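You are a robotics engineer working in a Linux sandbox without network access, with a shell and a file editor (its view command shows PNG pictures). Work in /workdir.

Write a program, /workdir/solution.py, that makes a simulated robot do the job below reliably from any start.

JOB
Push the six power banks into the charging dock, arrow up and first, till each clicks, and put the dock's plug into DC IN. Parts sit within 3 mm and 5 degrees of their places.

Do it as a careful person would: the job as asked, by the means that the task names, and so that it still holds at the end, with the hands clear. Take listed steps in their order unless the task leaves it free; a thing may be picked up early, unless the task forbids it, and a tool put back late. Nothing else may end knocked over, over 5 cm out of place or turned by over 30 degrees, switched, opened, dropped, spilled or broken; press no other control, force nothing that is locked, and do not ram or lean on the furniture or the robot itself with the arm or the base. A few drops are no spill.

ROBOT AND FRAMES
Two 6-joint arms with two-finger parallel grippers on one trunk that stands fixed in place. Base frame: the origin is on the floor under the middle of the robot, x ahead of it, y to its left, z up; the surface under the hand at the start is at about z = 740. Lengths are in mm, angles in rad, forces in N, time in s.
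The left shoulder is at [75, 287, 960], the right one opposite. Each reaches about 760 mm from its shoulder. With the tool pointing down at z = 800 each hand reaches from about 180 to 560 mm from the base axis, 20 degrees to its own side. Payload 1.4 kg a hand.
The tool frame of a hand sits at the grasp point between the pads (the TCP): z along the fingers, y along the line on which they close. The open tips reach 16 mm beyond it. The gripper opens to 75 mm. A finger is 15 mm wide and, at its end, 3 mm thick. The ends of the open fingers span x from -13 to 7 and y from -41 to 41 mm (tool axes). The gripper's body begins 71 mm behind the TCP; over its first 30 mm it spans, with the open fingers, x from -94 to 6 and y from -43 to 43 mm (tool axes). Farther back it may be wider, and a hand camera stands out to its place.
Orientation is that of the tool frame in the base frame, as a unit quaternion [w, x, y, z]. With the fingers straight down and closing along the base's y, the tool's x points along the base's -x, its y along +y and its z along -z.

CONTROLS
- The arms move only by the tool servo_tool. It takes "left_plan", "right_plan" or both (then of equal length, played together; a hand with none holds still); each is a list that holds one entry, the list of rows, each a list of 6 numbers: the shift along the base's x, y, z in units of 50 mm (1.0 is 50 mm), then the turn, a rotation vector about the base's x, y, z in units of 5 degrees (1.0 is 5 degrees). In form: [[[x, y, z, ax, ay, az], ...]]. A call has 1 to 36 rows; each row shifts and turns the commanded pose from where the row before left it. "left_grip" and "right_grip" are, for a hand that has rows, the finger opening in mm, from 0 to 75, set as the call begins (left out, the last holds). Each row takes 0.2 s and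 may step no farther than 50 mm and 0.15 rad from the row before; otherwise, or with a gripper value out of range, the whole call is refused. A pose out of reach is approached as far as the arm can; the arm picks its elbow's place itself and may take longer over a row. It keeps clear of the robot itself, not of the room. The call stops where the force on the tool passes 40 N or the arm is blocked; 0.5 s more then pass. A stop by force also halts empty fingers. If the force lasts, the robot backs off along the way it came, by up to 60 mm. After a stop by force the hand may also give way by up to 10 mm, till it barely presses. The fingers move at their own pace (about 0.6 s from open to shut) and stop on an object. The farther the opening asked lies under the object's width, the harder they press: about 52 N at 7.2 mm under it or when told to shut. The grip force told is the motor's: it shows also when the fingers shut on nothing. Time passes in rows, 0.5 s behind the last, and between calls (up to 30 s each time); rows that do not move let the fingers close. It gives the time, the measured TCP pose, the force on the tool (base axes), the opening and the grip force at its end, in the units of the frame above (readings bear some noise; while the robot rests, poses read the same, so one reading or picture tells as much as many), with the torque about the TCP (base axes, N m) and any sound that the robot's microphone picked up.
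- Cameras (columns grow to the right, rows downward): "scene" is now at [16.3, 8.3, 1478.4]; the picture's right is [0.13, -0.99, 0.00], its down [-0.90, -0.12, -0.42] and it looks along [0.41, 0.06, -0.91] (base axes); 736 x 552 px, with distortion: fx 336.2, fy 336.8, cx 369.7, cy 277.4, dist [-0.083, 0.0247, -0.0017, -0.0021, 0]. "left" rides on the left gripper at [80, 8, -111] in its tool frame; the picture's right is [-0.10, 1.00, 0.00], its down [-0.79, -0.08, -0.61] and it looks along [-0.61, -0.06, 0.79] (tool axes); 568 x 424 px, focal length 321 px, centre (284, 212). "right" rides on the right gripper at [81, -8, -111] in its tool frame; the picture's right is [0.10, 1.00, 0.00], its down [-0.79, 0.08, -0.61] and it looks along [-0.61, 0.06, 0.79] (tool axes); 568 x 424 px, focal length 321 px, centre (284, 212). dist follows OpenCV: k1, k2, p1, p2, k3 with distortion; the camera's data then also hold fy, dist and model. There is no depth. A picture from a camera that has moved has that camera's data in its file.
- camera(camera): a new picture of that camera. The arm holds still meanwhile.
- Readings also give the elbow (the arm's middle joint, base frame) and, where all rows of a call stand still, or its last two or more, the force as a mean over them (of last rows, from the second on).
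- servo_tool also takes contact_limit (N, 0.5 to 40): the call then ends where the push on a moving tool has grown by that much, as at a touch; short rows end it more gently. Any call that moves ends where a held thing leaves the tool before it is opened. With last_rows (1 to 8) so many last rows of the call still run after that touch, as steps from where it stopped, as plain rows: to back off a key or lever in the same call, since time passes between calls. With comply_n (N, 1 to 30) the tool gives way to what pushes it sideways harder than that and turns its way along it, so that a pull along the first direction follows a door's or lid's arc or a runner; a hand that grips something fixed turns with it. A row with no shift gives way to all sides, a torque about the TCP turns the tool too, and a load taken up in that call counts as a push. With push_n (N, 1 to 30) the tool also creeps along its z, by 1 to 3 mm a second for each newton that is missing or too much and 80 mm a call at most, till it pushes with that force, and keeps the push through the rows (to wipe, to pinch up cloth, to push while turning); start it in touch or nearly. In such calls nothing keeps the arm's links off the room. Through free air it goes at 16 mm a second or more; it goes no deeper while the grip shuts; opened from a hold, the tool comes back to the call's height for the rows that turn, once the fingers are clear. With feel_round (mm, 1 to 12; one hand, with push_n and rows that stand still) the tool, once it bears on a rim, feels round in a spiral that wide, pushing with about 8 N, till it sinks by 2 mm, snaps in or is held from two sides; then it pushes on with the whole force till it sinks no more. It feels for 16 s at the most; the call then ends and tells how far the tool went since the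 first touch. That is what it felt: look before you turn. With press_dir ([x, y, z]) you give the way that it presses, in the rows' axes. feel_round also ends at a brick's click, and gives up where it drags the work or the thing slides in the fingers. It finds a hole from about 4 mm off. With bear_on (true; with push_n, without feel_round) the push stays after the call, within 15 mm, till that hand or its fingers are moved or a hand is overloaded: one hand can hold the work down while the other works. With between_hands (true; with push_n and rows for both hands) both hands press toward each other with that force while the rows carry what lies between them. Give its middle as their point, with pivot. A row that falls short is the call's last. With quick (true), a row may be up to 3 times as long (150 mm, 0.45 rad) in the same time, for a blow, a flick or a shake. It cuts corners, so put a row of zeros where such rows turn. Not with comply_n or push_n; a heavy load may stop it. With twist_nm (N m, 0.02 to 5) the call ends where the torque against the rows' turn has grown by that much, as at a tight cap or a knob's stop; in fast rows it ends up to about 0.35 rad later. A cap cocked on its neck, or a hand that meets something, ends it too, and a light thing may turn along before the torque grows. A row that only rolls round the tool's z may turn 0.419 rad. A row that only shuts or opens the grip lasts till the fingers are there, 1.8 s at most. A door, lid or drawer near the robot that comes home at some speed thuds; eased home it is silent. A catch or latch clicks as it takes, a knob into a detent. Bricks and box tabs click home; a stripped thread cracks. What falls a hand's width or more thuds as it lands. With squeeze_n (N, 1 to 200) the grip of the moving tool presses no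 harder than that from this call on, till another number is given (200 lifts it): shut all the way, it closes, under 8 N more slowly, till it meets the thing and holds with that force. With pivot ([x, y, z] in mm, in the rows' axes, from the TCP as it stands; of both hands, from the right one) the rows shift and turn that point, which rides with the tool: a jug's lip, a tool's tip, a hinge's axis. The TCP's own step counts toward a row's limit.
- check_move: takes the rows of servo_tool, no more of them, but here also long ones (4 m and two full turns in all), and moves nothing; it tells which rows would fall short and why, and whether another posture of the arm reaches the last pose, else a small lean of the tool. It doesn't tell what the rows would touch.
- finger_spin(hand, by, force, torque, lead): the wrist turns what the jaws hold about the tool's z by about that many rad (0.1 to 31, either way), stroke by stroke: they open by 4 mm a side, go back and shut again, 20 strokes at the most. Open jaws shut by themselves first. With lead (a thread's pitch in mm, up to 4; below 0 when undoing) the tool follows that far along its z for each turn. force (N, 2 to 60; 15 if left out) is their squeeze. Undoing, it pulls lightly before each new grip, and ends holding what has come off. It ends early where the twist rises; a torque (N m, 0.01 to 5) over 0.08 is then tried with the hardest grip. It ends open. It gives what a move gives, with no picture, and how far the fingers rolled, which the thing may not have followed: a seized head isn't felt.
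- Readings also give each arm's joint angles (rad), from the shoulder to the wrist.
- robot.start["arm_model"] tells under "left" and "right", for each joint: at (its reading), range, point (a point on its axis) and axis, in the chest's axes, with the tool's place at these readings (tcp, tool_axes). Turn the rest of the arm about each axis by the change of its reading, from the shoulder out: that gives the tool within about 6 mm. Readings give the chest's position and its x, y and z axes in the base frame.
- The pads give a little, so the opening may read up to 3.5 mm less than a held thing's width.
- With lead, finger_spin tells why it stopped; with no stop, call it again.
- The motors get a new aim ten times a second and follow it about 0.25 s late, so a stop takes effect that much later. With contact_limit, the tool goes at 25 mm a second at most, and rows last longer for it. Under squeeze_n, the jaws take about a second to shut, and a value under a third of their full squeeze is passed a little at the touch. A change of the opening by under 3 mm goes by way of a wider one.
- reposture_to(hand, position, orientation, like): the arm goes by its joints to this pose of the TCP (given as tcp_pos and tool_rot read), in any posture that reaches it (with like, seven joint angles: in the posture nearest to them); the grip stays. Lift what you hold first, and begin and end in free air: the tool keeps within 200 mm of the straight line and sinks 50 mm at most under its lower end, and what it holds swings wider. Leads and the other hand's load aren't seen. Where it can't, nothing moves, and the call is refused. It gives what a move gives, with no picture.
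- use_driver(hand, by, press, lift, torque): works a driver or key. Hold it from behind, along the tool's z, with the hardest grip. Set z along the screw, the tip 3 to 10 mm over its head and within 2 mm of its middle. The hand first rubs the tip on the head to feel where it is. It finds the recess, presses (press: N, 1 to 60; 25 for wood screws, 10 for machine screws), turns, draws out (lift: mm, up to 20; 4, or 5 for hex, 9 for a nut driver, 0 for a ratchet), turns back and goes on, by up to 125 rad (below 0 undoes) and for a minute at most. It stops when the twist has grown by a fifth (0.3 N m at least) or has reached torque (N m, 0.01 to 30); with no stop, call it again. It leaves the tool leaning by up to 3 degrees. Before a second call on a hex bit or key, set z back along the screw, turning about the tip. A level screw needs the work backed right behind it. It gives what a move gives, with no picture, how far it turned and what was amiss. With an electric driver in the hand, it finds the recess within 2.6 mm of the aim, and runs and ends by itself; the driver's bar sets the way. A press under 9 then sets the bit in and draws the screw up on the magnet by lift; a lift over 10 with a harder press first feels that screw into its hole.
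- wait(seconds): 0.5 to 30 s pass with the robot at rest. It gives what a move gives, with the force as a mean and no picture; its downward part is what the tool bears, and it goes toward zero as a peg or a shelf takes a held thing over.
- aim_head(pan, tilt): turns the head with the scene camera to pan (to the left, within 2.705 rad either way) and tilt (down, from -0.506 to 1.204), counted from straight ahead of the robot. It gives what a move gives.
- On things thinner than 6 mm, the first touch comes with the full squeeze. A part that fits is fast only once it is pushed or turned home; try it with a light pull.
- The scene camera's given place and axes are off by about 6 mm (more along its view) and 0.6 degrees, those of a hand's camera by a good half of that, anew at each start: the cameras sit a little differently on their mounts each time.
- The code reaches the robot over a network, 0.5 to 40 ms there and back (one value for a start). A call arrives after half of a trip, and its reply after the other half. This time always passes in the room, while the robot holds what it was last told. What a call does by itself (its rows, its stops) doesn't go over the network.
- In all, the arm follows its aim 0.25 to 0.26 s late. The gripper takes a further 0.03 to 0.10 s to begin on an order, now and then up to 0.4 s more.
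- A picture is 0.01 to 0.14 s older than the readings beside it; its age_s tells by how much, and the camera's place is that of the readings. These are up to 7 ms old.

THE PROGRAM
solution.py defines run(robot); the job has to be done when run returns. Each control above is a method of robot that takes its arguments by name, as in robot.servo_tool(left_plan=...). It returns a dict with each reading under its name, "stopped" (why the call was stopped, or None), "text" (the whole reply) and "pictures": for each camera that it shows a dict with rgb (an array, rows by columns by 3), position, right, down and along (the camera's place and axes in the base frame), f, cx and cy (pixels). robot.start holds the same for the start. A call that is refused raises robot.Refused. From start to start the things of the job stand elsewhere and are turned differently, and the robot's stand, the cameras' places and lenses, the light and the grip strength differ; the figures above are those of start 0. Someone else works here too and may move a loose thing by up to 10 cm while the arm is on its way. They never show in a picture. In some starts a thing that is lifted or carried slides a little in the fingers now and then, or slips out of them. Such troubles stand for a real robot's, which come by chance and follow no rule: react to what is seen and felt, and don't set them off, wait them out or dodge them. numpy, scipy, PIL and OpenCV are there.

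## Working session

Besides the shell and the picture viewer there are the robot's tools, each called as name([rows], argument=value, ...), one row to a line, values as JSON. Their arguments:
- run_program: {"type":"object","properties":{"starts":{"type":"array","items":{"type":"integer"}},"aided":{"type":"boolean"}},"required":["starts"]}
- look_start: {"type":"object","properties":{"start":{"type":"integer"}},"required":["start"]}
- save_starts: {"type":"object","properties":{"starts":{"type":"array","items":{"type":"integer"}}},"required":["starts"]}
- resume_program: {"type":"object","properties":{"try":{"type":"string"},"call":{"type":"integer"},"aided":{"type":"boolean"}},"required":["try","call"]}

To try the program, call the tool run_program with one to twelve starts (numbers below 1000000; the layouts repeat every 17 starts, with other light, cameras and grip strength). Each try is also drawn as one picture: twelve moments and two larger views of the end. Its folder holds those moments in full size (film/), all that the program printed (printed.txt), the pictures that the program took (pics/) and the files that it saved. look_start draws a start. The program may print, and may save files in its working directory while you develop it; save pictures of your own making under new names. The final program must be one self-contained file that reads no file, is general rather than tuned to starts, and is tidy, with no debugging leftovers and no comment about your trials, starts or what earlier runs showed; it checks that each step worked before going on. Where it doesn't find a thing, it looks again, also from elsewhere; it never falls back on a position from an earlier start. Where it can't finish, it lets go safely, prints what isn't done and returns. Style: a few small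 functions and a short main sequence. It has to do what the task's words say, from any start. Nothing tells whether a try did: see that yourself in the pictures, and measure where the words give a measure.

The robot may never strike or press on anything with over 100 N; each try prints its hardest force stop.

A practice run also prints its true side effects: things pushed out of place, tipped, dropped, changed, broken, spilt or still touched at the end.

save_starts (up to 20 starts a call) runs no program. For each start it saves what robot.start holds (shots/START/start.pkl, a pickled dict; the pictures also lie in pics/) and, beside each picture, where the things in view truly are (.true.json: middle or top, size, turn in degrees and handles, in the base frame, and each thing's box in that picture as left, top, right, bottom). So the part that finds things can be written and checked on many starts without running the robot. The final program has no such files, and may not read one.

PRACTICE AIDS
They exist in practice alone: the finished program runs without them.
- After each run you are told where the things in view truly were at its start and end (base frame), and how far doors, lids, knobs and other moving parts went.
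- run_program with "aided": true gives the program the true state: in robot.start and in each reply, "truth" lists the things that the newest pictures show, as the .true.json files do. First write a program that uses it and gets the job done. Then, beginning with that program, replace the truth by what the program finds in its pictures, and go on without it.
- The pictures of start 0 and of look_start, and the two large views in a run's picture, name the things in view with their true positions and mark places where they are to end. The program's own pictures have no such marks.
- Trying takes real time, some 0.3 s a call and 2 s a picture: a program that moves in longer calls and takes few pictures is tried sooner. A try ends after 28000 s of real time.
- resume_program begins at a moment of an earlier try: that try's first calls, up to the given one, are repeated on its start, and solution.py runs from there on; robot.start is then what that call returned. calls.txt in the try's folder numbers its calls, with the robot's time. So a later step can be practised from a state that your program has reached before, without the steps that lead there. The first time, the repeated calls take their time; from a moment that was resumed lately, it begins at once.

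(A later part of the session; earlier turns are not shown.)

```bash
cd /workdir && wc -l src/*.py && cat build.py && cat src/a_geometry.py
```

```text
  180 src/a_geometry.py
  423 src/b_vision.py
  306 src/c_motion.py
  484 src/d_job.py
   53 src/dev_tail.py
 1446 total
import sys,glob
src="".join(open(f).read() for f in sorted(glob.glob('/workdir/src/[a-e]_*.py')))
if sys.argv[1:]==['final']:
    out="".join(l for l in src.splitlines(True) if '# DBG' not in l).rstrip()+"\n"
else:
    out=src+"".join(open(f).read() for f in sys.argv[1:])+open('/workdir/src/dev_tail.py').read()
open('/workdir/solution.py','w').write(out)
"""Load six power banks into the charging dock and put the dock's plug into DC IN.

Lengths are in mm and angles in degrees. Poses are 4x4 matrices. The dock's frame has its origin at
the middle of its front foot, x into the slots and z up; a part's x points the way it goes in.
"""
import itertools
from collections import namedtuple

import cv2
import numpy as np
from numpy.linalg import inv, norm
from scipy.linalg import block_diag
from scipy.ndimage import map_coordinates
from scipy.spatial.transform import Rotation

# ---------------------------------------------------------------- shapes

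SIGNS = np.array(list(itertools.product((-1, 1), repeat=3)))
UP = np.array([0., 0., 1.])
RANDOM = np.random.default_rng(0)
TABLE_Z = 740.
DOCK_SIZE = np.array([100., 290., 116.])
LABEL_SIZE = np.array([82., 272., 0.])
SLOTS = [np.array([0., y, z]) for z in (34., 82.) for y in (100., 22., -56.)]
JACK = np.array([0., -122., 58.])
SIDES = {"left": 1, "right": -1}
STIFFNESS = np.array([2000., 2000., 2000., 210., 240., 200.])  # N mm a degree, from shoulder to wrist
# A finger from its end upward, in tool axes: z, least x, most x, thickness.
FINGER = np.array([(16, -5.2, 5.6, 2.6), (10, -10.7, 5.6, 3.7), (-11, -28, 6.2, 7), (-22, -39, 7, 12),
                   (-39, -57, 8, 19), (-52, -96, 9, 26), (-70, -96, 9, 28)])

# nose: from the middle to the leading end; depth: how far that goes in; opening: of the fingers round it.
Part = namedtuple("Part", "name size rounding nose depth opening")
BANK = Part("power bank", np.array([104., 52., 18.]), 2.5, 52., 67., 63.)
PLUG = Part("plug", np.array([27., 13.3, 13.3]), 2.0, 23.5, 10., 32.)
Thing = namedtuple("Thing", "part pose socket", defaults=[None])
Socket = namedtuple("Socket", "name part place")
SOCKETS = [Socket(f"slot {k + 1}", BANK, slot) for k, slot in enumerate(SLOTS)] + [Socket("DC IN", PLUG, JACK)]


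class Setback(Exception):
    """A step did not work; the job may go on from a new look at the table."""


# ---------------------------------------------------------------- poses

def frame(x=0., y=0., z=0., rx=0., ry=0., rz=0.):
    """The pose with this position and this rotation vector; lists of numbers give lists of poses."""
    numbers = np.array(np.broadcast_arrays(x, y, z, rx, ry, rz), float).T
    pose = np.tile(np.eye(4), numbers.shape[:-1] + (1, 1))
    pose[..., :3, :3] = Rotation.from_rotvec(np.radians(numbers[..., 3:])).as_matrix()
    pose[..., :3, 3] = numbers[..., :3]
    return pose


def twist(pose):
    """The six numbers from which frame() makes this pose."""
    return np.concatenate([pose[..., :3, 3], Rotation.from_matrix(pose[..., :3, :3]).as_rotvec(degrees=True)], -1)


def put(pose, points):
    return np.asarray(points, float) @ np.swapaxes(pose[..., :3, :3], -1, -2) + (
        pose[:3, 3] if pose.ndim == 2 else pose[:, None, :3, 3])


def unit(vectors):
    return vectors / (norm(vectors, axis=-1, keepdims=True) + 1e-12)


def dot(a, b):
    return (a * b).sum(-1)


def heading(pose):
    return np.degrees(np.arctan2(pose[1, 0], pose[0, 0]))


def stance(tilt, yaw=0., roll=0.):
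    """The tool with its fingers down, leaning ahead by tilt."""
    return frame(rz=yaw) @ frame(rx=roll) @ frame(ry=-tilt) @ np.diag([-1., 1., -1., 1.])


def difference(a, b):
    """Shift and turn from pose a to pose b, in base axes."""
    return np.r_[b[:3, 3] - a[:3, 3], twist(b @ inv(a))[3:]]


def distance(a, b):
    step = twist(inv(a) @ b)
    return norm(step[..., :3], axis=-1) + 2.5 * norm(step[..., 3:], axis=-1)


def between(a, b, shift, turn):
    """The poses after a on the straight way to b, at most so far apart."""
    step = difference(a, b)
    count = int(np.ceil(max(norm(step[:3]) / shift, norm(step[3:]) / turn, 1)))
    return frame(*a[:3, 3]) @ frame(*np.outer(step, np.arange(1, count + 1) / count)) @ frame(*-a[:3, 3]) @ a


def grid(*axes):
    return np.stack(np.meshgrid(*axes, indexing="ij"), -1).reshape(-1, len(axes)).astype(float)


# ---------------------------------------------------------------- the arm

ROBOT_BASE = (frame(39, 0, 830), np.array([236., 860., 60.]))
ROBOT = [ROBOT_BASE] + [(frame(55, 300 * side, 960), np.array([130., 140., 220.])) for side in SIDES.values()]


def linkage(tool, side):
    """Joint axes, points on them, and the room left to the arm's limits, for tool poses."""
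    x, z, tcp = tool[..., :3, 0], tool[..., :3, 2], tool[..., :3, 3]
    foot = np.array([60., 300. * side, 960.]) + 0 * tcp
    wrist = tcp - 166.3 * z - 44. * x
    out = unit((wrist - foot) * [1, 1, 0])
    across = np.cross(UP, out)
    link = unit(z - dot(z, across)[..., None] * across)
    swivel = np.cross(link, across)
    shoulder, knuckle = foot + 20. * out, wrist - 74. * link
    upper, fore, span = 264., 252.2, norm(knuckle - shoulder, axis=-1)

    def pitch(v):
        return np.arctan2(v[..., 2], dot(v, out))

    rise = pitch(knuckle - shoulder) + np.arccos(np.clip(
        (upper ** 2 + span ** 2 - fore ** 2) / (2 * upper * span), -1, 1))
    elbow = shoulder + upper * (np.cos(rise)[..., None] * out + np.sin(rise)[..., None] * UP)
    bend = pitch(knuckle - elbow) - 0.24 - pitch(link)
    roll = np.arccos(np.clip(-dot(x, swivel), -1, 1))
    room = np.min([(upper + fore - span) / 1.5, (span - 120) / 1.5,
                   np.degrees(1.536 - np.abs(bend)), np.degrees(2.059 - roll)], axis=0)
    return [UP + 0 * out, across, across, across, swivel, z], [foot, shoulder, elbow, knuckle, wrist, wrist], room


def torques(axes, points, place, force):
    return [dot(np.cross(place - point, force), axis) for axis, point in zip(axes, points)]


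def bent(axes, points, angles):
    """The motion of the tool when the joints turn by these angles."""
    total = np.eye(4)
    for axis, point, angle in zip(axes, points, angles):
        turn = frame(0, 0, 0, *(axis * angle[..., None]).T)
        turn[..., :3, 3] = point - dot(turn[..., :3, :3], point[..., None, :])
        total = total @ turn
    return total


def hand_shape(gap, side):
    """Balls (x, y, z, radius in tool axes) that cover the fingers, the gripper and its camera."""
    balls = []
    for z in np.r_[FINGER[:, 0], 0, -30, -45]:
        least, most, thick = (np.interp(-z, -FINGER[:, 0], FINGER[:, i]) for i in (1, 2, 3))
        ys = [s * (gap / 2 + t) for s in (1, -1) for t in (0, thick)]
        balls.append(grid(np.linspace(least, most, int((most - least) / 14) + 2), ys, [z], [0]))
    balls.append(grid(np.linspace(-85, -5, 5), np.linspace(-36, 36, 5), [-85], [14]))
    balls.append(grid([-44], [0], [-115, -140, -170], [40]))
    balls.append(grid([15, 30, 45, 60], [8 * side], [-125], [8]))
    balls.append(grid([86], [8 * side], [-123], [21]))
    return np.vstack(balls)


def part_shape(part, grip):
    """Balls that cover a part which sits at grip in the tool's frame."""
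    half = part.size / 2 - 4
    centres = grid(*(np.linspace(-h, h, int(h / 7) + 2) for h in half))
    return np.c_[put(grip, centres), np.full(len(centres), 4.)]


def clearance(tools, balls, boxes):
    """For each tool pose, the least distance between balls that ride on it and boxes (pose, size)."""
    least = np.full(len(tools), np.inf)
    for pose, size in boxes:
        beyond = np.abs(put(inv(pose) @ tools, balls[:, :3])) - size / 2
        outside = np.maximum(beyond, 0)
        apart = np.sqrt(dot(outside, outside)) + np.minimum(beyond.max(-1), 0) - balls[:, 3]
        least = np.minimum(least, apart.min(-1))
    return least
```

```bash
cd /workdir && cat src/b_vision.py
```

```text
# ---------------------------------------------------------------- pictures

class View:
    """A picture, its camera as read, and maps of how bright and how orange it is."""

    def __init__(self, camera, picture, tool=None):
        self.camera, self.tool = camera, tool
        axes = np.c_[picture["right"], picture["down"], picture["along"]]
        self.pose = frame(*picture["position"], *Rotation.from_matrix(axes).as_rotvec(degrees=True))
        self.matrix = np.array([[picture["f"], 0, picture["cx"]],
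                                [0, picture.get("fy", picture["f"]), picture["cy"]], [0, 0, 1.]])
        self.dist = np.array(picture.get("dist", np.zeros(5)), float)
        rgb = picture["rgb"].astype(np.float32)
        grey = rgb.mean(2)
        plain = np.ptp(rgb, axis=2) < 0.35 * grey + 5
        neutral = np.median(rgb[plain & (grey >= np.percentile(grey[plain], 70))], axis=0)
        red, green, blue = cv2.split(rgb / neutral)
        self.grey = (red + green + blue) / 3
        self.chroma = red - blue
        self.orange = (red - blue) / (red + blue + 0.25)
        self.bright_orange = np.percentile(np.append(self.chroma[self.orange > 0.3], 0.8), 75)

    def project(self, points):
        """Pixels of points that are given in the camera's frame."""
        x, y = np.moveaxis(points[..., :2] / np.maximum(points[..., 2:], 1), -1, 0)
        k1, k2, p1, p2, k3 = self.dist
        r2 = np.minimum(x * x + y * y, 3)
        gain = 1 + r2 * (k1 + r2 * (k2 + r2 * k3))
        lens = np.stack([x * gain + 2 * p1 * x * y + p2 * (r2 + 2 * x * x),
                         y * gain + 2 * p2 * x * y + p1 * (r2 + 2 * y * y)], -1)
        return lens * np.diag(self.matrix)[:2] + self.matrix[:2, 2]

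    def on_level(self, pose, pixels, z):
        """Where pixels lie on the level z, for the camera at pose."""
        flat = cv2.undistortPoints(np.array(pixels, float).reshape(-1, 1, 2), self.matrix, self.dist)[:, 0]
        rays = np.c_[flat, np.ones(len(flat))] @ pose[:3, :3].T
        return pose[:3, 3] + rays * (z - pose[2, 3]) / np.minimum(rays[:, 2:], -0.05)

    def at(self, image, pose, points, outside=0.):
        """The image's values at points of a thing whose pose in the camera's frame is given."""
        return sample(image, self.project(put(pose, points)), outside)

    def cover(self, image, pose, size, value):
        """Paint a box, whose pose in the camera's frame is given, into the image."""
        corners = put(pose, SIGNS * size / 2)
        if corners[:, 2].min() > 10:
            cv2.fillConvexPoly(image, cv2.convexHull(np.rint(self.project(corners)).astype(np.int32)), value)


def sample(image, pixels, outside=0.):
    return map_coordinates(image, [pixels[..., 1], pixels[..., 0]], order=1, cval=outside)


def summit(before, top, after):
    """Where a parabola through three neighbouring values peaks, counted from the middle one."""
    return 0.5 * (before - after) / np.minimum(before - 2 * top + after, -1e-9)


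def locate(window, pattern, least):
    """How far from the window's middle the pattern lies, in columns and rows; None if it isn't there."""
    score = cv2.matchTemplate(window, pattern, cv2.TM_CCOEFF_NORMED)
    j, k = np.unravel_index(score.argmax(), score.shape)
    if not (0 < j < len(score) - 1 and 0 < k < len(score) - 1 and score[j, k] > least):
        return None
    under = window[j:j + pattern.shape[0], k:k + pattern.shape[1]]
    if under.min() < 0 or under.std() < 0.03:
        return None
    return np.array([k + summit(*score[j, k - 1:k + 2]), j + summit(*score[j - 1:j + 2, k])]) - len(score) // 2


# Points of a model, the picture directions in which they were measured, where they were seen and how
# exactly, and the weight of all that was sought.
Matches = namedtuple("Matches", "points normals pixels noise sought")


def point_matches(points, pixels, sought, noise):
    return Matches(np.repeat(np.reshape(points, (-1, 3)), 2, 0), np.tile(np.eye(2), (len(points), 1)),
                   np.repeat(np.reshape(pixels, (-1, 2)), 2, 0), np.full(2 * len(points), noise),
                   2 * sought / noise ** 2)


def match_outline(view, pose, reach, corners, rounding, dark, upto=np.inf):
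    """Find the outline of a convex thing, as far as x = upto, within reach pixels of where pose puts it."""
    placed = put(pose, corners)
    pixels = view.project(placed)
    ring = cv2.convexHull(pixels.astype(np.float32), returnPoints=False).ravel()
    points, normals = [], []
    for i, j in zip(ring, np.roll(ring, -1)):
        outward = unit(np.cross(placed[i], placed[j]))
        outward *= np.sign(outward @ (placed[i] - placed.mean(0)))
        count = int(np.clip(norm(pixels[i] - pixels[j]) / 4, 1, 14))
        points += list(np.linspace(placed[i], placed[j], count + 2)[1:-1] + rounding * outward)
        normals += [unit(outward[:2])] * count
    shown = put(inv(pose), points)[:, 0] < upto
    points, normals = np.array(points)[shown], np.array(normals)[shown]
    steps = np.arange(-reach - 3, reach + 3.1, 0.5)
    lines = view.project(points)[:, None] + steps[:, None] * normals[:, None]
    value = sample(-view.grey if dark else view.chroma, lines, np.nan)
    drop = np.nan_to_num(value[:, 4:-8] - value[:, 8:-4])
    if dark:
        plausible = value[:, :-12] > 0.8 * value[:, 12:]
    else:
        orange = sample(view.orange, lines, np.nan)
        plausible = (orange[:, :-12] > 0.25) & (orange[:, 12:] < 0.2)
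    score = drop * plausible * (1 - 0.5 * (steps[6:-6] / reach) ** 2)
    rows, best = np.arange(len(points)), score[:, 1:-1].argmax(1) + 1
    before, top, after = (drop[rows, best + k] for k in (-1, 0, 1))
    good = (score[rows, best] > 0.06) & (top >= before) & (top >= after)
    found = lines[rows, best + 6] + 0.5 * summit(before, top, after)[:, None] * normals
    sought = max(np.isfinite(sample(view.grey, view.project(points), np.nan)).sum(), 0.6 * len(points))
    return Matches(put(inv(pose), points)[good], normals[good], found[good], np.full(good.sum(), 0.8), sought / 0.64)


def match_part(part, depth=-99):
    corners, upto = SIGNS * (part.size / 2 - part.rounding), part.nose - depth - 2
    return lambda view, pose, reach: match_outline(view, pose, reach, corners, part.rounding, part is PLUG, upto)


def match_label(view, pose, reach):
    corners = SIGNS[::2] * LABEL_SIZE / 2 + DOCK_SIZE * [0.5, 0, 1]
    return match_outline(view, pose, reach, corners, 0, False)


def match_fingertips(gap):
    def match(view, pose, reach):
        points, pixels = [], []
        for side in (1, -1):
            corners = [(x, side * (gap / 2 + y), z) for z, least, most, thick in FINGER[:3]
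                       for x in (most, least) for y in (0, thick)]
            outline = view.project(put(pose, corners))
            pattern = np.full((36, 44), 255, np.uint8)
            hull = cv2.convexHull(((outline - outline[0] + (22, 8)) * 16).astype(np.int32))
            cv2.fillConvexPoly(pattern, hull, 0, cv2.LINE_AA, 4)
            window = cv2.getRectSubPix(view.grey, (44 + 2 * reach, 36 + 2 * reach), outline[0] + (-0.5, 9.5))
            found = locate(np.minimum(window, 0.75), pattern.astype(np.float32), 0.9)
            if found is not None:
                points.append(corners[0])
                pixels.append(outline[0] + found)
        return point_matches(points, pixels, 2, 0.7)
    return match


# A printed mark: its middle, the step on the thing for a step down its pattern (2 px a step), and a blur.
Mark = namedtuple("Mark", "place down pattern blur")


def mark(place, width, height, shade, down=(0, 0, -1), blur=0.1):
    steps = np.meshgrid(np.arange(-width, width + 1) / 2, np.arange(-height, height + 1) / 2)
    return Mark(np.array(place), np.array(down), shade(*steps).astype(np.float32), blur)


def inside(d, soft=0.9):
    return (1 - np.tanh(d / soft)) / 2


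def arrow_shade(right, down):
    head = inside(np.abs(right) - 0.83 * (15 + 2.5 * down), 1.5) * inside(down - 1.2, 0.6)
    stem = inside(np.abs(right) - 5.2) * inside(np.abs(down - 2.5) - 4, 0.6)
    return -np.maximum(head, stem)


FACE_MARKS = [mark(JACK - [0.7, 0, 0], 14, 18, lambda r, d: inside(np.hypot(r, d) - 7.5) - 1.5 * inside(np.hypot(r, d) - 3.5)),
              mark(JACK + [-0.7, 0, 7.5], 11, 7, lambda r, d: inside(np.hypot(r, d - 7.5) - 7.5))]
FACE_MARKS += [mark(slot + [-0.2, 33.5, 0], 12, 14, lambda r, d: np.exp(-(r / 3.2) ** 4 - (d / 4.6) ** 4), blur=2.)
               for slot in SLOTS]
FACE_MARKS += [mark(slot + [-0.3, end * 20.3, 14.9], 14, 8, lambda r, d: inside(np.abs(d - 1) - 1.4) * inside(-end * r))
               for slot in SLOTS for end in (1, -1)]
BANK_MARKS = [mark([30, 0, 9], 36, 14, arrow_shade, down=(-2.5, 0, 0)),
              mark([-52, 0, -2.2], 14, 6, lambda r, d: -inside(np.abs(r) - 4.1, 0.5) * inside(np.abs(d) - 1.3, 0.5))]


def match_marks(view, pose, reach, marks):
    """Find marks within reach steps of where pose puts them."""
    points, pixels, slack = [], [], int(2 * reach)
    for place, down, pattern, blur in marks:
        rows, columns = np.array(pattern.shape) // 2 + slack
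        axes = np.array([(0, -1, 0), down]) / 2
        steps = np.stack(np.meshgrid(np.arange(-columns, columns + 1), np.arange(-rows, rows + 1)), -1)
        patch = view.at(view.grey, pose, place + steps @ axes, -1)
        found = locate(cv2.GaussianBlur(patch, (0, 0), blur), pattern, 0.75)
        if found is not None:
            points.append(place)
            pixels.append(view.project(put(pose, place + found @ axes)))
    return point_matches(points, pixels, len(marks), 0.3)


def match_face(view, pose, reach):
    return match_marks(view, pose, reach, FACE_MARKS)


def match_close(part, depth=-99):
    """For a part close to the camera: a bank's marks lead the way to its outline."""
    def match(view, pose, reach):
        outline = match_part(part, depth)(view, pose, reach)
        if part is PLUG:
            return outline
        marks = match_marks(view, pose, reach, BANK_MARKS)
        if reach > 4 and len(marks.points) == 2 * len(BANK_MARKS):
            return marks
        return Matches(*map(np.concatenate, zip(outline[:-1], marks[:-1])), outline.sought + marks.sought)
    return match


def top_pattern(part):
    """Points on a part as seen from above, and what a hidden one counts as: its body, then what must differ."""
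    if part is BANK:
        body = np.vstack([grid(np.arange(-47, 12, 8), [-21, -7, 7, 21], [0]), grid([20, 33, 47], [-21, 21], [0])])
        arrow = np.vstack([grid([18, 24, 30, 36], [0], [0]), grid([30], [-7, 7], [0])])
        round_it = np.vstack([grid(np.arange(-45, 46, 15), [-33, 33], [0]), grid([-59, 59], [-20, 0, 20], [0])])
        return [(body, 0.5), (arrow, 0.5), (round_it, 0.5)]
    body = np.vstack([grid(np.arange(-12, 13, 4), [-4, 0, 4], [0]), grid([-24, -20, -16], [-1, 1], [0])])
    sides = [(grid(np.arange(-20, 17, 6), [y], [0]), 1.) for y in (13, -13)]
    return [(body, 0.), *sides, (grid([22, 26, 30], [-2, 0, 2], [0]), 0.)]


def colour_map(view, part):
    """How much each pixel has the part's colour, from 0 to 1. For the plug that is all but the bare table."""
    if part is BANK:
        return np.clip(2 * view.chroma / view.bright_orange - 0.7, 0, 1)
    return np.clip(np.maximum(-np.log(view.grey + 0.01), 4 * view.orange - 0.4), 0, 1)


def ground_map(view, camera, part, near, hidden):
    """Cells of a level square round a point, and the colour map at each; not a number where it is hidden."""
    cell, image = 4 if part is BANK else 2, colour_map(view, part)
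    shown = image.copy()
    view.cover(shown, inv(camera) @ ROBOT_BASE[0], ROBOT_BASE[1], np.nan)
    shown = np.where((image > 0.5) & (part is BANK), image, shown)
    for pose, size in hidden:
        view.cover(shown, inv(camera) @ pose, size + 6, np.nan)
    cells = grid(*(near[k] + cell * np.arange(-150, 151) for k in (0, 1)), [near[2]])
    return cells, view.at(shown, inv(camera), cells, np.nan).reshape(301, 301)


def spot_parts(cells, ground, part):
    """Rough poses of such parts that lie flat in a ground map, best first."""
    cell, known = norm(cells[1] - cells[0]), np.nan_to_num(ground)
    blobs = np.flatnonzero(cv2.blur(known, (7, 7)) - cv2.blur(known, (31, 31)) > 0.15)
    turns, scores = np.arange(0., 360, 6), []
    groups = [(points, np.nan_to_num(ground, nan=blank)) for points, blank in top_pattern(part)]
    for turn in turns:
        means = []
        for points, values in groups:
            steps = np.rint(put(frame(rz=turn), points) / cell).astype(int) @ (301, 1, 0)
            means.append(values.take(blobs[:, None] + steps, mode="clip").mean(1))
        scores.append(means[0] - np.max(means[1:], axis=0))
    best, turn, poses = np.max(scores, axis=0), turns[np.argmax(scores, axis=0)], []
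    while best.max(initial=0) > 0.5:
        k = best.argmax()
        poses.append(frame(*cells[blobs[k], :2], TABLE_Z + part.size[2] / 2, rz=turn[k]))
        best[(np.abs(put(inv(poses[-1]), cells[blobs])) < part.size / 2 + 22).all(1)] = 0
    return poses


def spot_patches(cells, ground):
    """Rough poses of patches in a ground map that could be a bank, or what shows of one."""
    solid = cv2.morphologyEx((ground > 0.6).astype(np.uint8), cv2.MORPH_OPEN, np.ones((3, 3)))
    count, labels = cv2.connectedComponents(solid)
    poses = []
    for patch in sorted((cells[labels.ravel() == k, :2] for k in range(1, count)), key=len, reverse=True):
        if 50 < len(patch) < 500:
            _, sides, angle = cv2.minAreaRect(patch.astype(np.float32))
            poses.append(frame(*patch.mean(0), TABLE_Z + BANK.size[2] / 2, rz=angle + 90 * (sides[1] > sides[0])))
    return poses


def search_bank(views, cameras, near):
    """The pose of a bank near a point, tilted or raised as it may be, that best fits its colours in all views."""
    images = [cv2.GaussianBlur(colour_map(view, BANK), (0, 0), 1) for view in views]

    def fit(poses):
        total = 0
        for view, image, camera in zip(views, images, cameras):
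            body, arrow, round_it = (view.at(image, inv(camera) @ poses, points + (0, 0, 9), blank).mean(1)
                                     for points, blank in top_pattern(BANK))
            total += body - (arrow + round_it) / 2
        return total

    x, y, z, roll, pitch, yaw = RANDOM.uniform((-45, -45, 9, -20, -35, 0), (45, 45, 40, 20, 35, 360), (30000, 6)).T
    poses = frame(near[0] + x, near[1] + y, TABLE_Z + z, rz=yaw) @ frame(rx=roll, ry=pitch)
    for scale in np.geomspace(5, 0.5, 14):
        poses = poses[fit(poses).argsort()[-int(20 * scale):]]
        poses = np.vstack([poses, poses.repeat(30, 0) @ frame(*RANDOM.normal(0, scale, (6, 30 * len(poses))))])
    return poses[fit(poses).argmax()]


def spot_dock(view):
    """The dock's rough pose, from the orange label on its top; None if that is not in view."""
    mask = (view.orange > 0.3) & (view.chroma > 0.6 * view.bright_orange)
    for contour in cv2.findContours(mask.astype(np.uint8), cv2.RETR_EXTERNAL, cv2.CHAIN_APPROX_NONE)[0]:
        rim = view.on_level(view.pose, contour, TABLE_Z + DOCK_SIZE[2])[:, :2].astype(np.float32)
        (x, y), sides, angle = cv2.minAreaRect(rim)
        if (np.abs(sorted(sides) - LABEL_SIZE[:2]) < (15, 25)).all() and cv2.contourArea(rim) > 0.8 * np.prod(sides):
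            away = np.degrees(np.arctan2(y, x))
            yaw = away + (angle + 90 * (sides[0] > sides[1]) - away + 90) % 180 - 90
            return frame(x, y, TABLE_Z, rz=yaw) @ frame(-DOCK_SIZE[0] / 2)
    return None


def search_dock(view, guess):
    """The dock's pose in the camera's frame that best fits its colours, some degrees round guess."""
    depth, width, height = DOCK_SIZE
    along = np.linspace(5 - width / 2, width / 2 - 5, 24)
    orange = cv2.GaussianBlur(np.clip(view.orange / 0.35, 0, 1), (0, 0), 2)
    dark = cv2.GaussianBlur(np.clip(1.6 - 2 * view.grey, 0, 1), (0, 0), 2)
    strips = np.vstack([slot + grid([0], np.linspace(-18, 18, 10), [13.9]) for slot in SLOTS])
    terms = [(1., orange, grid(np.linspace(14, depth - 14, 5), along * 0.93, [height])), (1., orange, strips),
             (0.7, dark, grid([4, depth - 4], along, [height])), (1., dark, grid([0], along, [5, 17, 58, 108])),
             (-0.5, dark, grid([-8], along, [0]))]

    def best(poses):
        return poses[sum(w * view.at(image, poses, points).mean(1) for w, image, points in terms).argmax()]

    turns = grid(np.arange(-10, 11), np.arange(-10, 11), np.arange(-9, 10, 3))
    pose = best(frame(0, 0, 0, *turns.T) @ guess)
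    middle = frame(30, 0, 80)
    for scale in (4, 3, 2, 2, 1.5, 1, 1, 0.5):
        tries = np.r_[np.zeros((1, 6)), RANDOM.normal(size=(150, 6)) * scale * [1, 1, 1, 0.4, 0.4, 0.4]]
        pose = best(pose @ middle @ frame(*tries.T) @ inv(middle))
    return pose


# ---------------------------------------------------------------- what is believed

def solve(errors, mean, cov, x, noise, tolerance):
    """Robust Gauss-Newton under a normal prior; returns the estimate, its covariance and the errors."""
    prior = inv(cov)
    for scale in np.geomspace(tolerance, 0.5, 5):
        error = errors(x)
        slope = (errors(x[:, None] + 1e-4 * np.eye(len(x))) - error).T / 1e-4
        weighted = slope.T / (noise ** 2 * (1 + (error / scale) ** 2))
        after = inv(weighted @ slope + prior)
        x = x - after @ (weighted @ error + prior @ (x - mean))
    return x, after, errors(x)


Sight = namedtuple("Sight", "pose share state cov")


class Belief:
    """The dock's pose and how far the joints and cameras truly lie from their readings.

    Every picture refines it. An arm has fixed joint offsets, a sag under its weight and a small
    stray part that is forgotten as it moves on.
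    """
    DOCK, MOUNT = slice(0, 6), {"scene": slice(6, 12), "left": slice(12, 18), "right": slice(18, 24)}
    OFFSET = {"left": slice(24, 30), "right": slice(30, 36)}
    SAG = {"left": slice(36, 42), "right": slice(42, 48)}
    STRAY = {"left": slice(48, 54), "right": slice(54, 60)}
    STRAY_SIZE = np.array([0.1, 0.1, 0.15, 0.3, 0.25, 0.25])

    def __init__(self):
        self.first_dock, self.state = None, np.zeros(60)
        self.cov = np.diag(np.r_[25, 25, 4, 0.05, 0.05, 2, 6, 6, 10, 0.6, 0.6, 0.6,
                                 [3, 3, 5, 0.35, 0.35, 0.35] * 2, [1.2, 1.2, 1.2, 3, 2, 3] * 2,
                                 [0.01, 0.3, 0.4, 1.2, 1, 0.3] * 2, self.STRAY_SIZE, self.STRAY_SIZE] ** 2)

    def dock(self, state=None):
        return self.first_dock @ frame(*(self.state if state is None else state)[self.DOCK])

    def bias(self, name, tool):
        """A function of the state: what turns this arm's read poses near tool into true ones."""
        axes, points, _ = linkage(tool, SIDES[name])
        weight = tool[..., :3, :] @ (-44, 0, -110, 1)
        levers = torques(axes, points, weight, -UP / 100)

        def bias(state):
            offsets, sags = state[self.OFFSET[name]] + state[self.STRAY[name]], state[self.SAG[name]]
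            return bent(axes, points, [offset + sag * lever for offset, sag, lever in zip(offsets, sags, levers)])
        return bias

    def true(self, name, read):
        return self.bias(name, read)(self.state) @ read

    def read(self, name, true):
        read = true
        for _ in range(3):
            read = inv(self.bias(name, read)(self.state)) @ true
        return read

    def camera(self, view):
        """A function of the state: the camera's true pose for this view."""
        bias = self.bias(view.camera, view.tool) if view.camera in SIDES else lambda state: np.eye(4)
        return lambda state: bias(state) @ view.pose @ frame(*state[self.MOUNT[view.camera]])

    def moved(self, name, way):
        keep, stray = 0.8 * np.exp(-way / 150), self.STRAY[name]
        self.state[stray] *= keep
        self.cov[stray] *= keep
        self.cov[:, stray] *= keep
        self.cov[stray, stray] += np.diag((1 - keep ** 2) * self.STRAY_SIZE ** 2)

    def sight(self, view, place, match, reaches, spread=(0.01,) * 6, hint=None):
        """Fit a thing, expected at place(state) give or take spread, to a view.

        The result holds its pose in the frame of place, the share of its features that fit and the
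        belief that would follow. hint is a pose in the camera's frame from which to start.
        """
        camera = self.camera(view)
        x = mean = np.r_[self.state, np.zeros(6)]
        cov = block_diag(self.cov, np.diag(np.square(spread)))

        def seen(x):
            return inv(camera(x)) @ place(x) @ frame(*x[-6:])

        if hint is not None:
            x = solve(lambda x: twist(inv(hint) @ seen(x)) / 10, mean, cov, x, 0.1, 10)[0]
        for reach in reaches:
            m = match(view, seen(x), reach)
            if len(m.points) < 4:
                return Sight(np.eye(4), 0., self.state, self.cov)
            x, after, error = solve(lambda x: dot(view.project(put(seen(x), m.points)) - m.pixels, m.normals),
                                    mean, cov, x, m.noise, reach)
        DEBUG.append(dict(view=view, m=m, error=error, seen=seen(x), jump=twist(inv(seen(mean)) @ seen(x)), kind=match.__qualname__))  # DBG
        return Sight(frame(*x[-6:]), (np.abs(error) < 1) @ m.noise ** -2 / m.sought, x[:-6], after[:-6, :-6])

    def adopt(self, sight, least):
        """Take over what a sight taught if enough of it fitted."""
        if sight.share >= least:
            self.state, self.cov = sight.state, sight.cov
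        return sight.share >= least
```

```bash
cd /workdir && cat src/c_motion.py
```

```text
# ---------------------------------------------------------------- the table and the hands

def lies_flat(thing):
    return thing.pose[2, 3] < TABLE_Z + thing.part.size[2] / 2 + 4 and thing.pose[2, 2] > np.cos(np.radians(7))


class Table:
    """Where the dock stands, which parts lie loose or stick in sockets, and which sockets are done."""

    def __init__(self):
        self.belief, self.things, self.done = Belief(), [], set()
        self.tried = []  # plans that came to nothing for the socket in hand

    def entering(self, socket, depth, state=None):
        """The pose of a part whose nose is that deep in the socket."""
        return self.belief.dock(state) @ frame(*socket.place) @ frame(depth - socket.part.nose)

    def loose(self, part):
        return [thing for thing in self.things if thing.part is part and thing.socket is None]

    def fitted(self, socket):
        return next((thing for thing in self.things if thing.socket is socket), None)

    def replace(self, old, new=None):
        self.things = [thing for thing in self.things if thing is not old] + [new] * (new is not None)

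    def dock_box(self):
        return self.belief.dock() @ frame(*DOCK_SIZE * [0.5, 0, 0.5]), DOCK_SIZE

    def boxes(self, without=None):
        """Everything that a hand must not meet, but for the table's top."""
        if self.belief.first_dock is None:
            return [ROBOT_BASE, (frame(560, 0, TABLE_Z), np.array([440., 1100., 2 * DOCK_SIZE[2]]))]
        leaflet = (self.belief.dock() @ frame(260, 20, 133), np.array([200., 540., 266.]))
        parts = [(thing.pose, thing.part.size) for thing in self.things if thing is not without]
        return [ROBOT_BASE, leaflet, self.dock_box()] + parts


class Hand:
    """One arm with its gripper and camera. Poses are true ones unless they are called read."""

    def __init__(self, robot, name, table):
        self.robot, self.name, self.side = robot, name, SIDES[name]
        self.table, self.belief = table, table.belief
        self.load, self.source = None, None  # what it holds, posed in the tool's frame, and as it lay before
        self.taught, self.clicked = False, False
        self.note(robot.start)

    def note(self, reply):
        w, x, y, z = reply[f"{self.name}_tool_rot"]
        self.read = frame(*reply[f"{self.name}_tcp_pos"], *Rotation.from_quat([x, y, z, w]).as_rotvec(degrees=True))
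        self.aim, self.gap = self.read, reply[f"{self.name}_finger_gap"]

    def pose(self):
        return self.belief.true(self.name, self.read)

    def holds(self):
        return self.load is not None and self.gap > self.load.part.size[1] - 5

    def carrying(self, pose):
        """The tool's pose that brings the load to pose."""
        return pose @ inv(self.load.pose)

    def look(self):
        return View(self.name, self.robot.camera(camera=self.name)["pictures"][self.name], self.read)

    def servo(self, reads, gap=None, touching=False, **options):
        """One call of servo_tool through these read poses. A touching arm stays bent toward the last of them."""
        rows = [(difference(a, b) / [50, 50, 50, 5, 5, 5]).tolist() for a, b in zip([self.aim, *reads], reads)]
        if gap is not None:
            options[f"{self.name}_grip"] = float(gap)
        before, reply = self.read, self.robot.servo_tool(**{f"{self.name}_plan": [rows]}, **options)
        self.note(reply)
        if touching and not reply["stopped"]:
            self.aim = reads[-1]
        self.belief.moved(self.name, distance(before, self.read))
        self.clicked |= "snap" in str(reply.get("heard"))
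        if self.load and not self.holds():
            raise Setback(f"the {self.load.part.name} has left the fingers")
        return reply

    def move(self, *goals, pace=20, **options):
        """Go straight from pose to pose; only a stop at a touch that was asked for is no setback."""
        reads, start = [], self.belief.true(self.name, self.aim)
        for goal in goals:
            reads += list(self.belief.read(self.name, between(start, goal, pace, 6)))
            reads, start = reads + reads[-1:], goal
        for k in range(0, len(reads), 36):
            reply = self.servo(reads[k:k + 36], **options)
            if reply["stopped"]:
                if "contact_limit" in options:
                    break
                raise Setback(f"the {self.name} arm was stopped: {reply['stopped']}")
            if distance(self.aim, reads[k:k + 36][-1]) > 28:
                raise Setback(f"the {self.name} arm falls short of its way")
        return reply  # DBG

    def grip(self, gap):
        self.servo([self.read] * 4, gap)

    def slack(self, tools, gap, boxes):
        """For each pose, the least room to the arm's limits, the table's top, the robot itself and the boxes."""
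        reads, balls = self.belief.read(self.name, tools), hand_shape(gap, self.side)
        lowest = (put(tools, balls[:, :3])[..., 2] - 1.5 * balls[:, 3]).min(-1)
        slack = np.minimum(2 * linkage(reads, self.side)[2], 10 * (lowest - TABLE_Z))
        for poses, obstacles in ((reads, ROBOT), (tools, boxes)):
            within = slack > 0
            slack[within] = np.minimum(slack[within], clearance(poses[within], balls, obstacles))
        return slack

    def go(self, goal, margin=12., gap=None):
        """Go to a pose by a short way that keeps the hand and its load clear of everything."""
        balls = hand_shape(max(self.gap, gap or 0), self.side)
        if self.load:
            balls = np.vstack([balls, part_shape(self.load.part, self.load.pose)])
        boxes = self.table.boxes() + [(frame(400, 0, TABLE_Z - 50), np.array([2000., 2000., 100.]))]

        def slack(tools):
            reads = self.belief.read(self.name, tools)
            own = np.minimum(linkage(reads, self.side)[2], clearance(reads, balls, ROBOT))
            return np.minimum(clearance(tools, balls, boxes), margin - 3 + own)

        for margin, pace in ((margin, 20 if self.load else 32), (0.7 * margin, 14), (0.5 * margin, 10)):
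            way = route(self.pose(), goal, slack, margin)
            if way:
                return self.move(*way, pace=pace, gap=gap)
        raise Setback("there is no free way")


def route(start, goal, slack, margin):
    """Poses that lead from start to goal with margin to spare, or None; near the two ends less will do.

    Two trees of straight ways grow from the ends toward random poses, and toward each other.
    """
    ends = np.array([start, goal])
    at_ends, line = np.minimum(slack(ends), margin), [start, *between(start, goal, 20, 8)]

    def toward(a, b):
        tools = between(a, b, 12, 4)
        away = norm(tools[:, None, :3, 3] - ends[:, :3, 3], axis=-1)
        free = slack(tools) >= np.minimum((at_ends - 1.5 + 0.15 * away).min(1), margin)
        return list(tools[:np.append(free, False).argmin()]), free.all()

    def grow(tree, target):
        path = tree[distance(target, np.array([path[-1] for path in tree])).argmin()]
        steps, arrived = toward(path[-1], target)
        tree += [path + steps[:k] for k in range(len(steps), 0, -4)]
        return path + steps, arrived

    def tightened(path):
        way, k = [path[0]], 0
        while k < len(path) - 1:
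            k = next((j for j in range(len(path) - 1, k, -2) if toward(path[k], path[j])[1]), k + 1)
            way.append(path[k])
        for k in range(1, len(way) - 1):
            chord = between(way[k - 1], way[k + 1], 12, 4)
            nearer = between(way[k], chord[distance(way[k], chord).argmin()], 10, 6)[::-1]
            way[k] = next((p for p in nearer if toward(way[k - 1], p)[1] and toward(p, way[k + 1])[1]), way[k])
        return way

    if toward(start, goal)[1]:
        return [goal]
    trees = [[start]], [[goal]]
    for k in range(300):
        near, step = line[RANDOM.integers(len(line))], RANDOM.normal(size=6) * min(25 + 5 * k, 60 + k / 2)
        target = frame(*near[:3, 3] + (step[0] / 2, step[1] / 2, abs(step[2]) / 2), *step[3:] * (0.05, 0.1, 0.6))
        one, _ = grow(trees[k % 2], target @ frame(*-near[:3, 3]) @ near)
        other, met = grow(trees[1 - k % 2], one[-1])
        if met:
            back = tightened((one + other[-2::-1])[::1 if k % 2 else -1])[::-1]
            return tightened([start] + [p for a, b in zip(back, back[1:]) for p in between(a, b, 12, 4)])[1:]
    return None


# ---------------------------------------------------------------- plans

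# Tool poses in a part's frame: as the fingers come down, and once they hold it (they squeeze the plug straight).
Grasp = namedtuple("Grasp", "taking holding awkward")
# A hand takes a thing to its socket or, if a spot is given, to that spot; with no holding pose it drags it there.
Plan = namedtuple("Plan", "score hand thing grasp spot", defaults=[None] * 4)
PAD = np.array([-2., 0., 10.])
PART_WAY = 36.


def all_grasps(part, alongs):
    along, tilt, turn, roll = grid(alongs, np.arange(0, 43, 3.5), [0, 180], [0, -8, 8]).T
    height = 2.5 + 6 * np.cos(np.radians(tilt)) + 7.6 * np.sin(np.radians(tilt)) - part.size[2] / 2
    rise = np.abs(np.sin(np.radians(roll))) * part.opening / 2
    taking = frame(along, 0, height + rise) @ stance(tilt, turn, roll) @ frame(*-PAD)
    straight = frame(along, 0, height + rise / 4) @ stance(tilt, turn) @ frame(*-PAD)
    awkward = 0.1 * np.abs(tilt - 32) + 0.4 * np.abs(roll) + 0.03 * np.abs(along) + turn / 180
    return Grasp(taking, straight if part is PLUG else taking, awkward)


GRASPS = {BANK.name: all_grasps(BANK, [-40, -35, -28, -20, -10, 0, 10, 20, 30]),
          PLUG.name: all_grasps(PLUG, [-6, -3, 0])}


def room_at(hand, thing, poses, gap=None, room=10.):
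    """For each grasp, the least room of the hand with the thing at these poses; gap is given when taking it."""
    grasps, boxes = GRASPS[thing.part.name], hand.table.boxes(without=thing)
    room, tools = room + 0 * grasps.awkward, grasps.taking if gap else grasps.holding
    for pose in poses:
        roomy = room > 2.5
        if roomy.any():
            slack = hand.slack(pose @ tools[roomy], gap or thing.part.size[1] + 10, boxes)
            room[roomy] = np.minimum(room[roomy], slack)
    return np.where(room > 2.5, room, -np.inf)


def room_on_table(hand, thing, pose, room=10.):
    return room_at(hand, thing, [pose, frame(z=28) @ pose], thing.part.opening, room)


def rooms_at_socket(hands, thing, socket):
    """Hands with their room for each grasp, going all the way in (which earns a bonus) or part of it."""
    return [(hand, room_at(hand, thing, [hand.table.entering(socket, d) for d in (depth, -5)]), bonus)
            for hand in hands for depth, bonus in ((thing.part.depth, 3), (min(PART_WAY, thing.part.depth), 0))]


def best_grasp(hand, thing, room):
    """The roomiest and least awkward grasp; what was tried in vain counts against it."""
    grasps = GRASPS[thing.part.name]
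    score = room - grasps.awkward
    for plan in hand.table.tried:
        alike = distance(plan.grasp.taking, grasps.taking) < 15
        score -= 2 * (distance(plan.thing.pose, thing.pose) < 30) + (plan.hand is hand) * (0.5 + alike)
    k = score.argmax()
    return Plan(score[k], hand, thing, Grasp(*(column[k] for column in grasps)))


def best(plans):
    return max([Plan(-np.inf), *plans], key=lambda plan: plan.score)


def plan_fitting(thing, pose, rooms):
    """The best way to take a thing from a pose on the table straight to its socket."""
    return best(best_grasp(hand, thing, room_on_table(hand, thing, pose, room) + bonus) for hand, room, bonus in rooms)


def free_spots(table, thing):
    """Free places for a thing on the table before the dock, the nearest and straightest first."""
    x, y, turn = grid([-90, -130, -170, -210], np.arange(-175, 211, 35), [0, -25, 25, -50, 50]).T
    spots = table.belief.dock() @ frame(x, y, thing.part.size[2] / 2, rz=turn)
    free = clearance(spots, part_shape(thing.part, np.eye(4)), table.boxes(without=thing)) > 22
    cost = norm(spots[:, :3, 3] - thing.pose[:3, 3], axis=1) + 3 * np.abs(turn)
    return [spots[k] for k in cost.argsort() if free[k] and spots[k, 0, 3] > 280]


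def plan_relay(hands, thing, rooms):
    """The best way to move a thing to a spot from which it can be taken to its socket."""
    takers, found = [(hand, room_on_table(hand, thing, thing.pose)) for hand in hands], Plan(-np.inf)
    for spot in free_spots(hands[0].table, thing):
        plan = best(best_grasp(hand, thing, room_at(hand, thing, [spot, frame(z=25) @ spot], room=room))
                    for hand, room in takers)
        if plan.score > found.score + 1:
            score = min(plan.score, plan_fitting(thing, spot, rooms).score - 3, 6)
            found = best([found, plan._replace(score=score, spot=spot)])
        if found.score > 5:
            break
    return found


def plan_drag(hands, thing):
    """The best way to drag a thing into the open with the shut fingers on its top."""
    table, balls = hands[0].table, part_shape(thing.part, np.eye(4))
    boxes = table.boxes(without=thing)
    hemmed = boxes + [(frame(z=-70) @ ROBOT_BASE[0], ROBOT_BASE[1])]
    tilt, yaw, roll = grid([0, 20, 35], np.arange(0, 360, 20), [0, -20, 20]).T
    tools = frame(z=thing.part.size[2] / 2) @ stance(tilt, yaw, roll) @ frame(z=-16)
    middle, plans = put(table.belief.dock(), [-120, 0, 0]), []
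    for angle in np.radians(np.arange(0, 360, 22.5)):
        way = frame(*np.outer([np.cos(angle), np.sin(angle)], np.arange(0, 51, 10))) @ thing.pose
        free = clearance(way, balls, hemmed)
        gain = min(free[-1], 40) + 5 * min(free.min() - min(free[0], 5), 0) - 0.2 * norm(way[-1, :3, 3] - middle)
        for hand in hands:
            room = np.min([hand.slack(pose @ tools, 0, boxes) for pose in (frame(z=45) @ way[0], way[0], way[-1])], axis=0)
            score = np.where(room > 4, gain + np.minimum(room, 15) - 0.1 * (tilt + np.abs(roll)), -np.inf)
            plans.append(Plan(score.max(), hand, thing, Grasp(tools[score.argmax()], None, 0), way[-1]))
    return best(plans)


def choose(hands, socket):
    """The next move for a socket. Banks that lean or lie close to the dock go first, while there is room."""
    table, balls = hands[0].table, part_shape(socket.part, np.eye(4))

    def apart(thing):
        return clearance(thing.pose[None], balls, [table.dock_box()])[0] if lies_flat(thing) else -99

    things = sorted(table.loose(socket.part), key=apart)
    if not things:
        raise Setback(f"no {socket.part.name} is in sight")
    plan, rooms = Plan(-np.inf), rooms_at_socket(hands, things[0], socket)
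    for group, enough in [([thing], 0) for thing in things if apart(thing) < 75] + [(things, 4)]:
        plan = best([plan] + [plan_fitting(thing, thing.pose, rooms) for thing in group])
        if plan.score < enough:
            plan = best([plan] + [plan_relay(hands, thing, rooms) for thing in group])
        if plan.score >= enough or not lies_flat(group[0]):
            break
    if plan.score < (-1 if lies_flat(things[0]) else -6):
        plan = next((drag for drag in (plan_drag(hands, thing) for thing in things) if drag.hand), plan)
    if plan.hand is None:
        raise Setback(f"no {socket.part.name} is within reach")
    return plan
```

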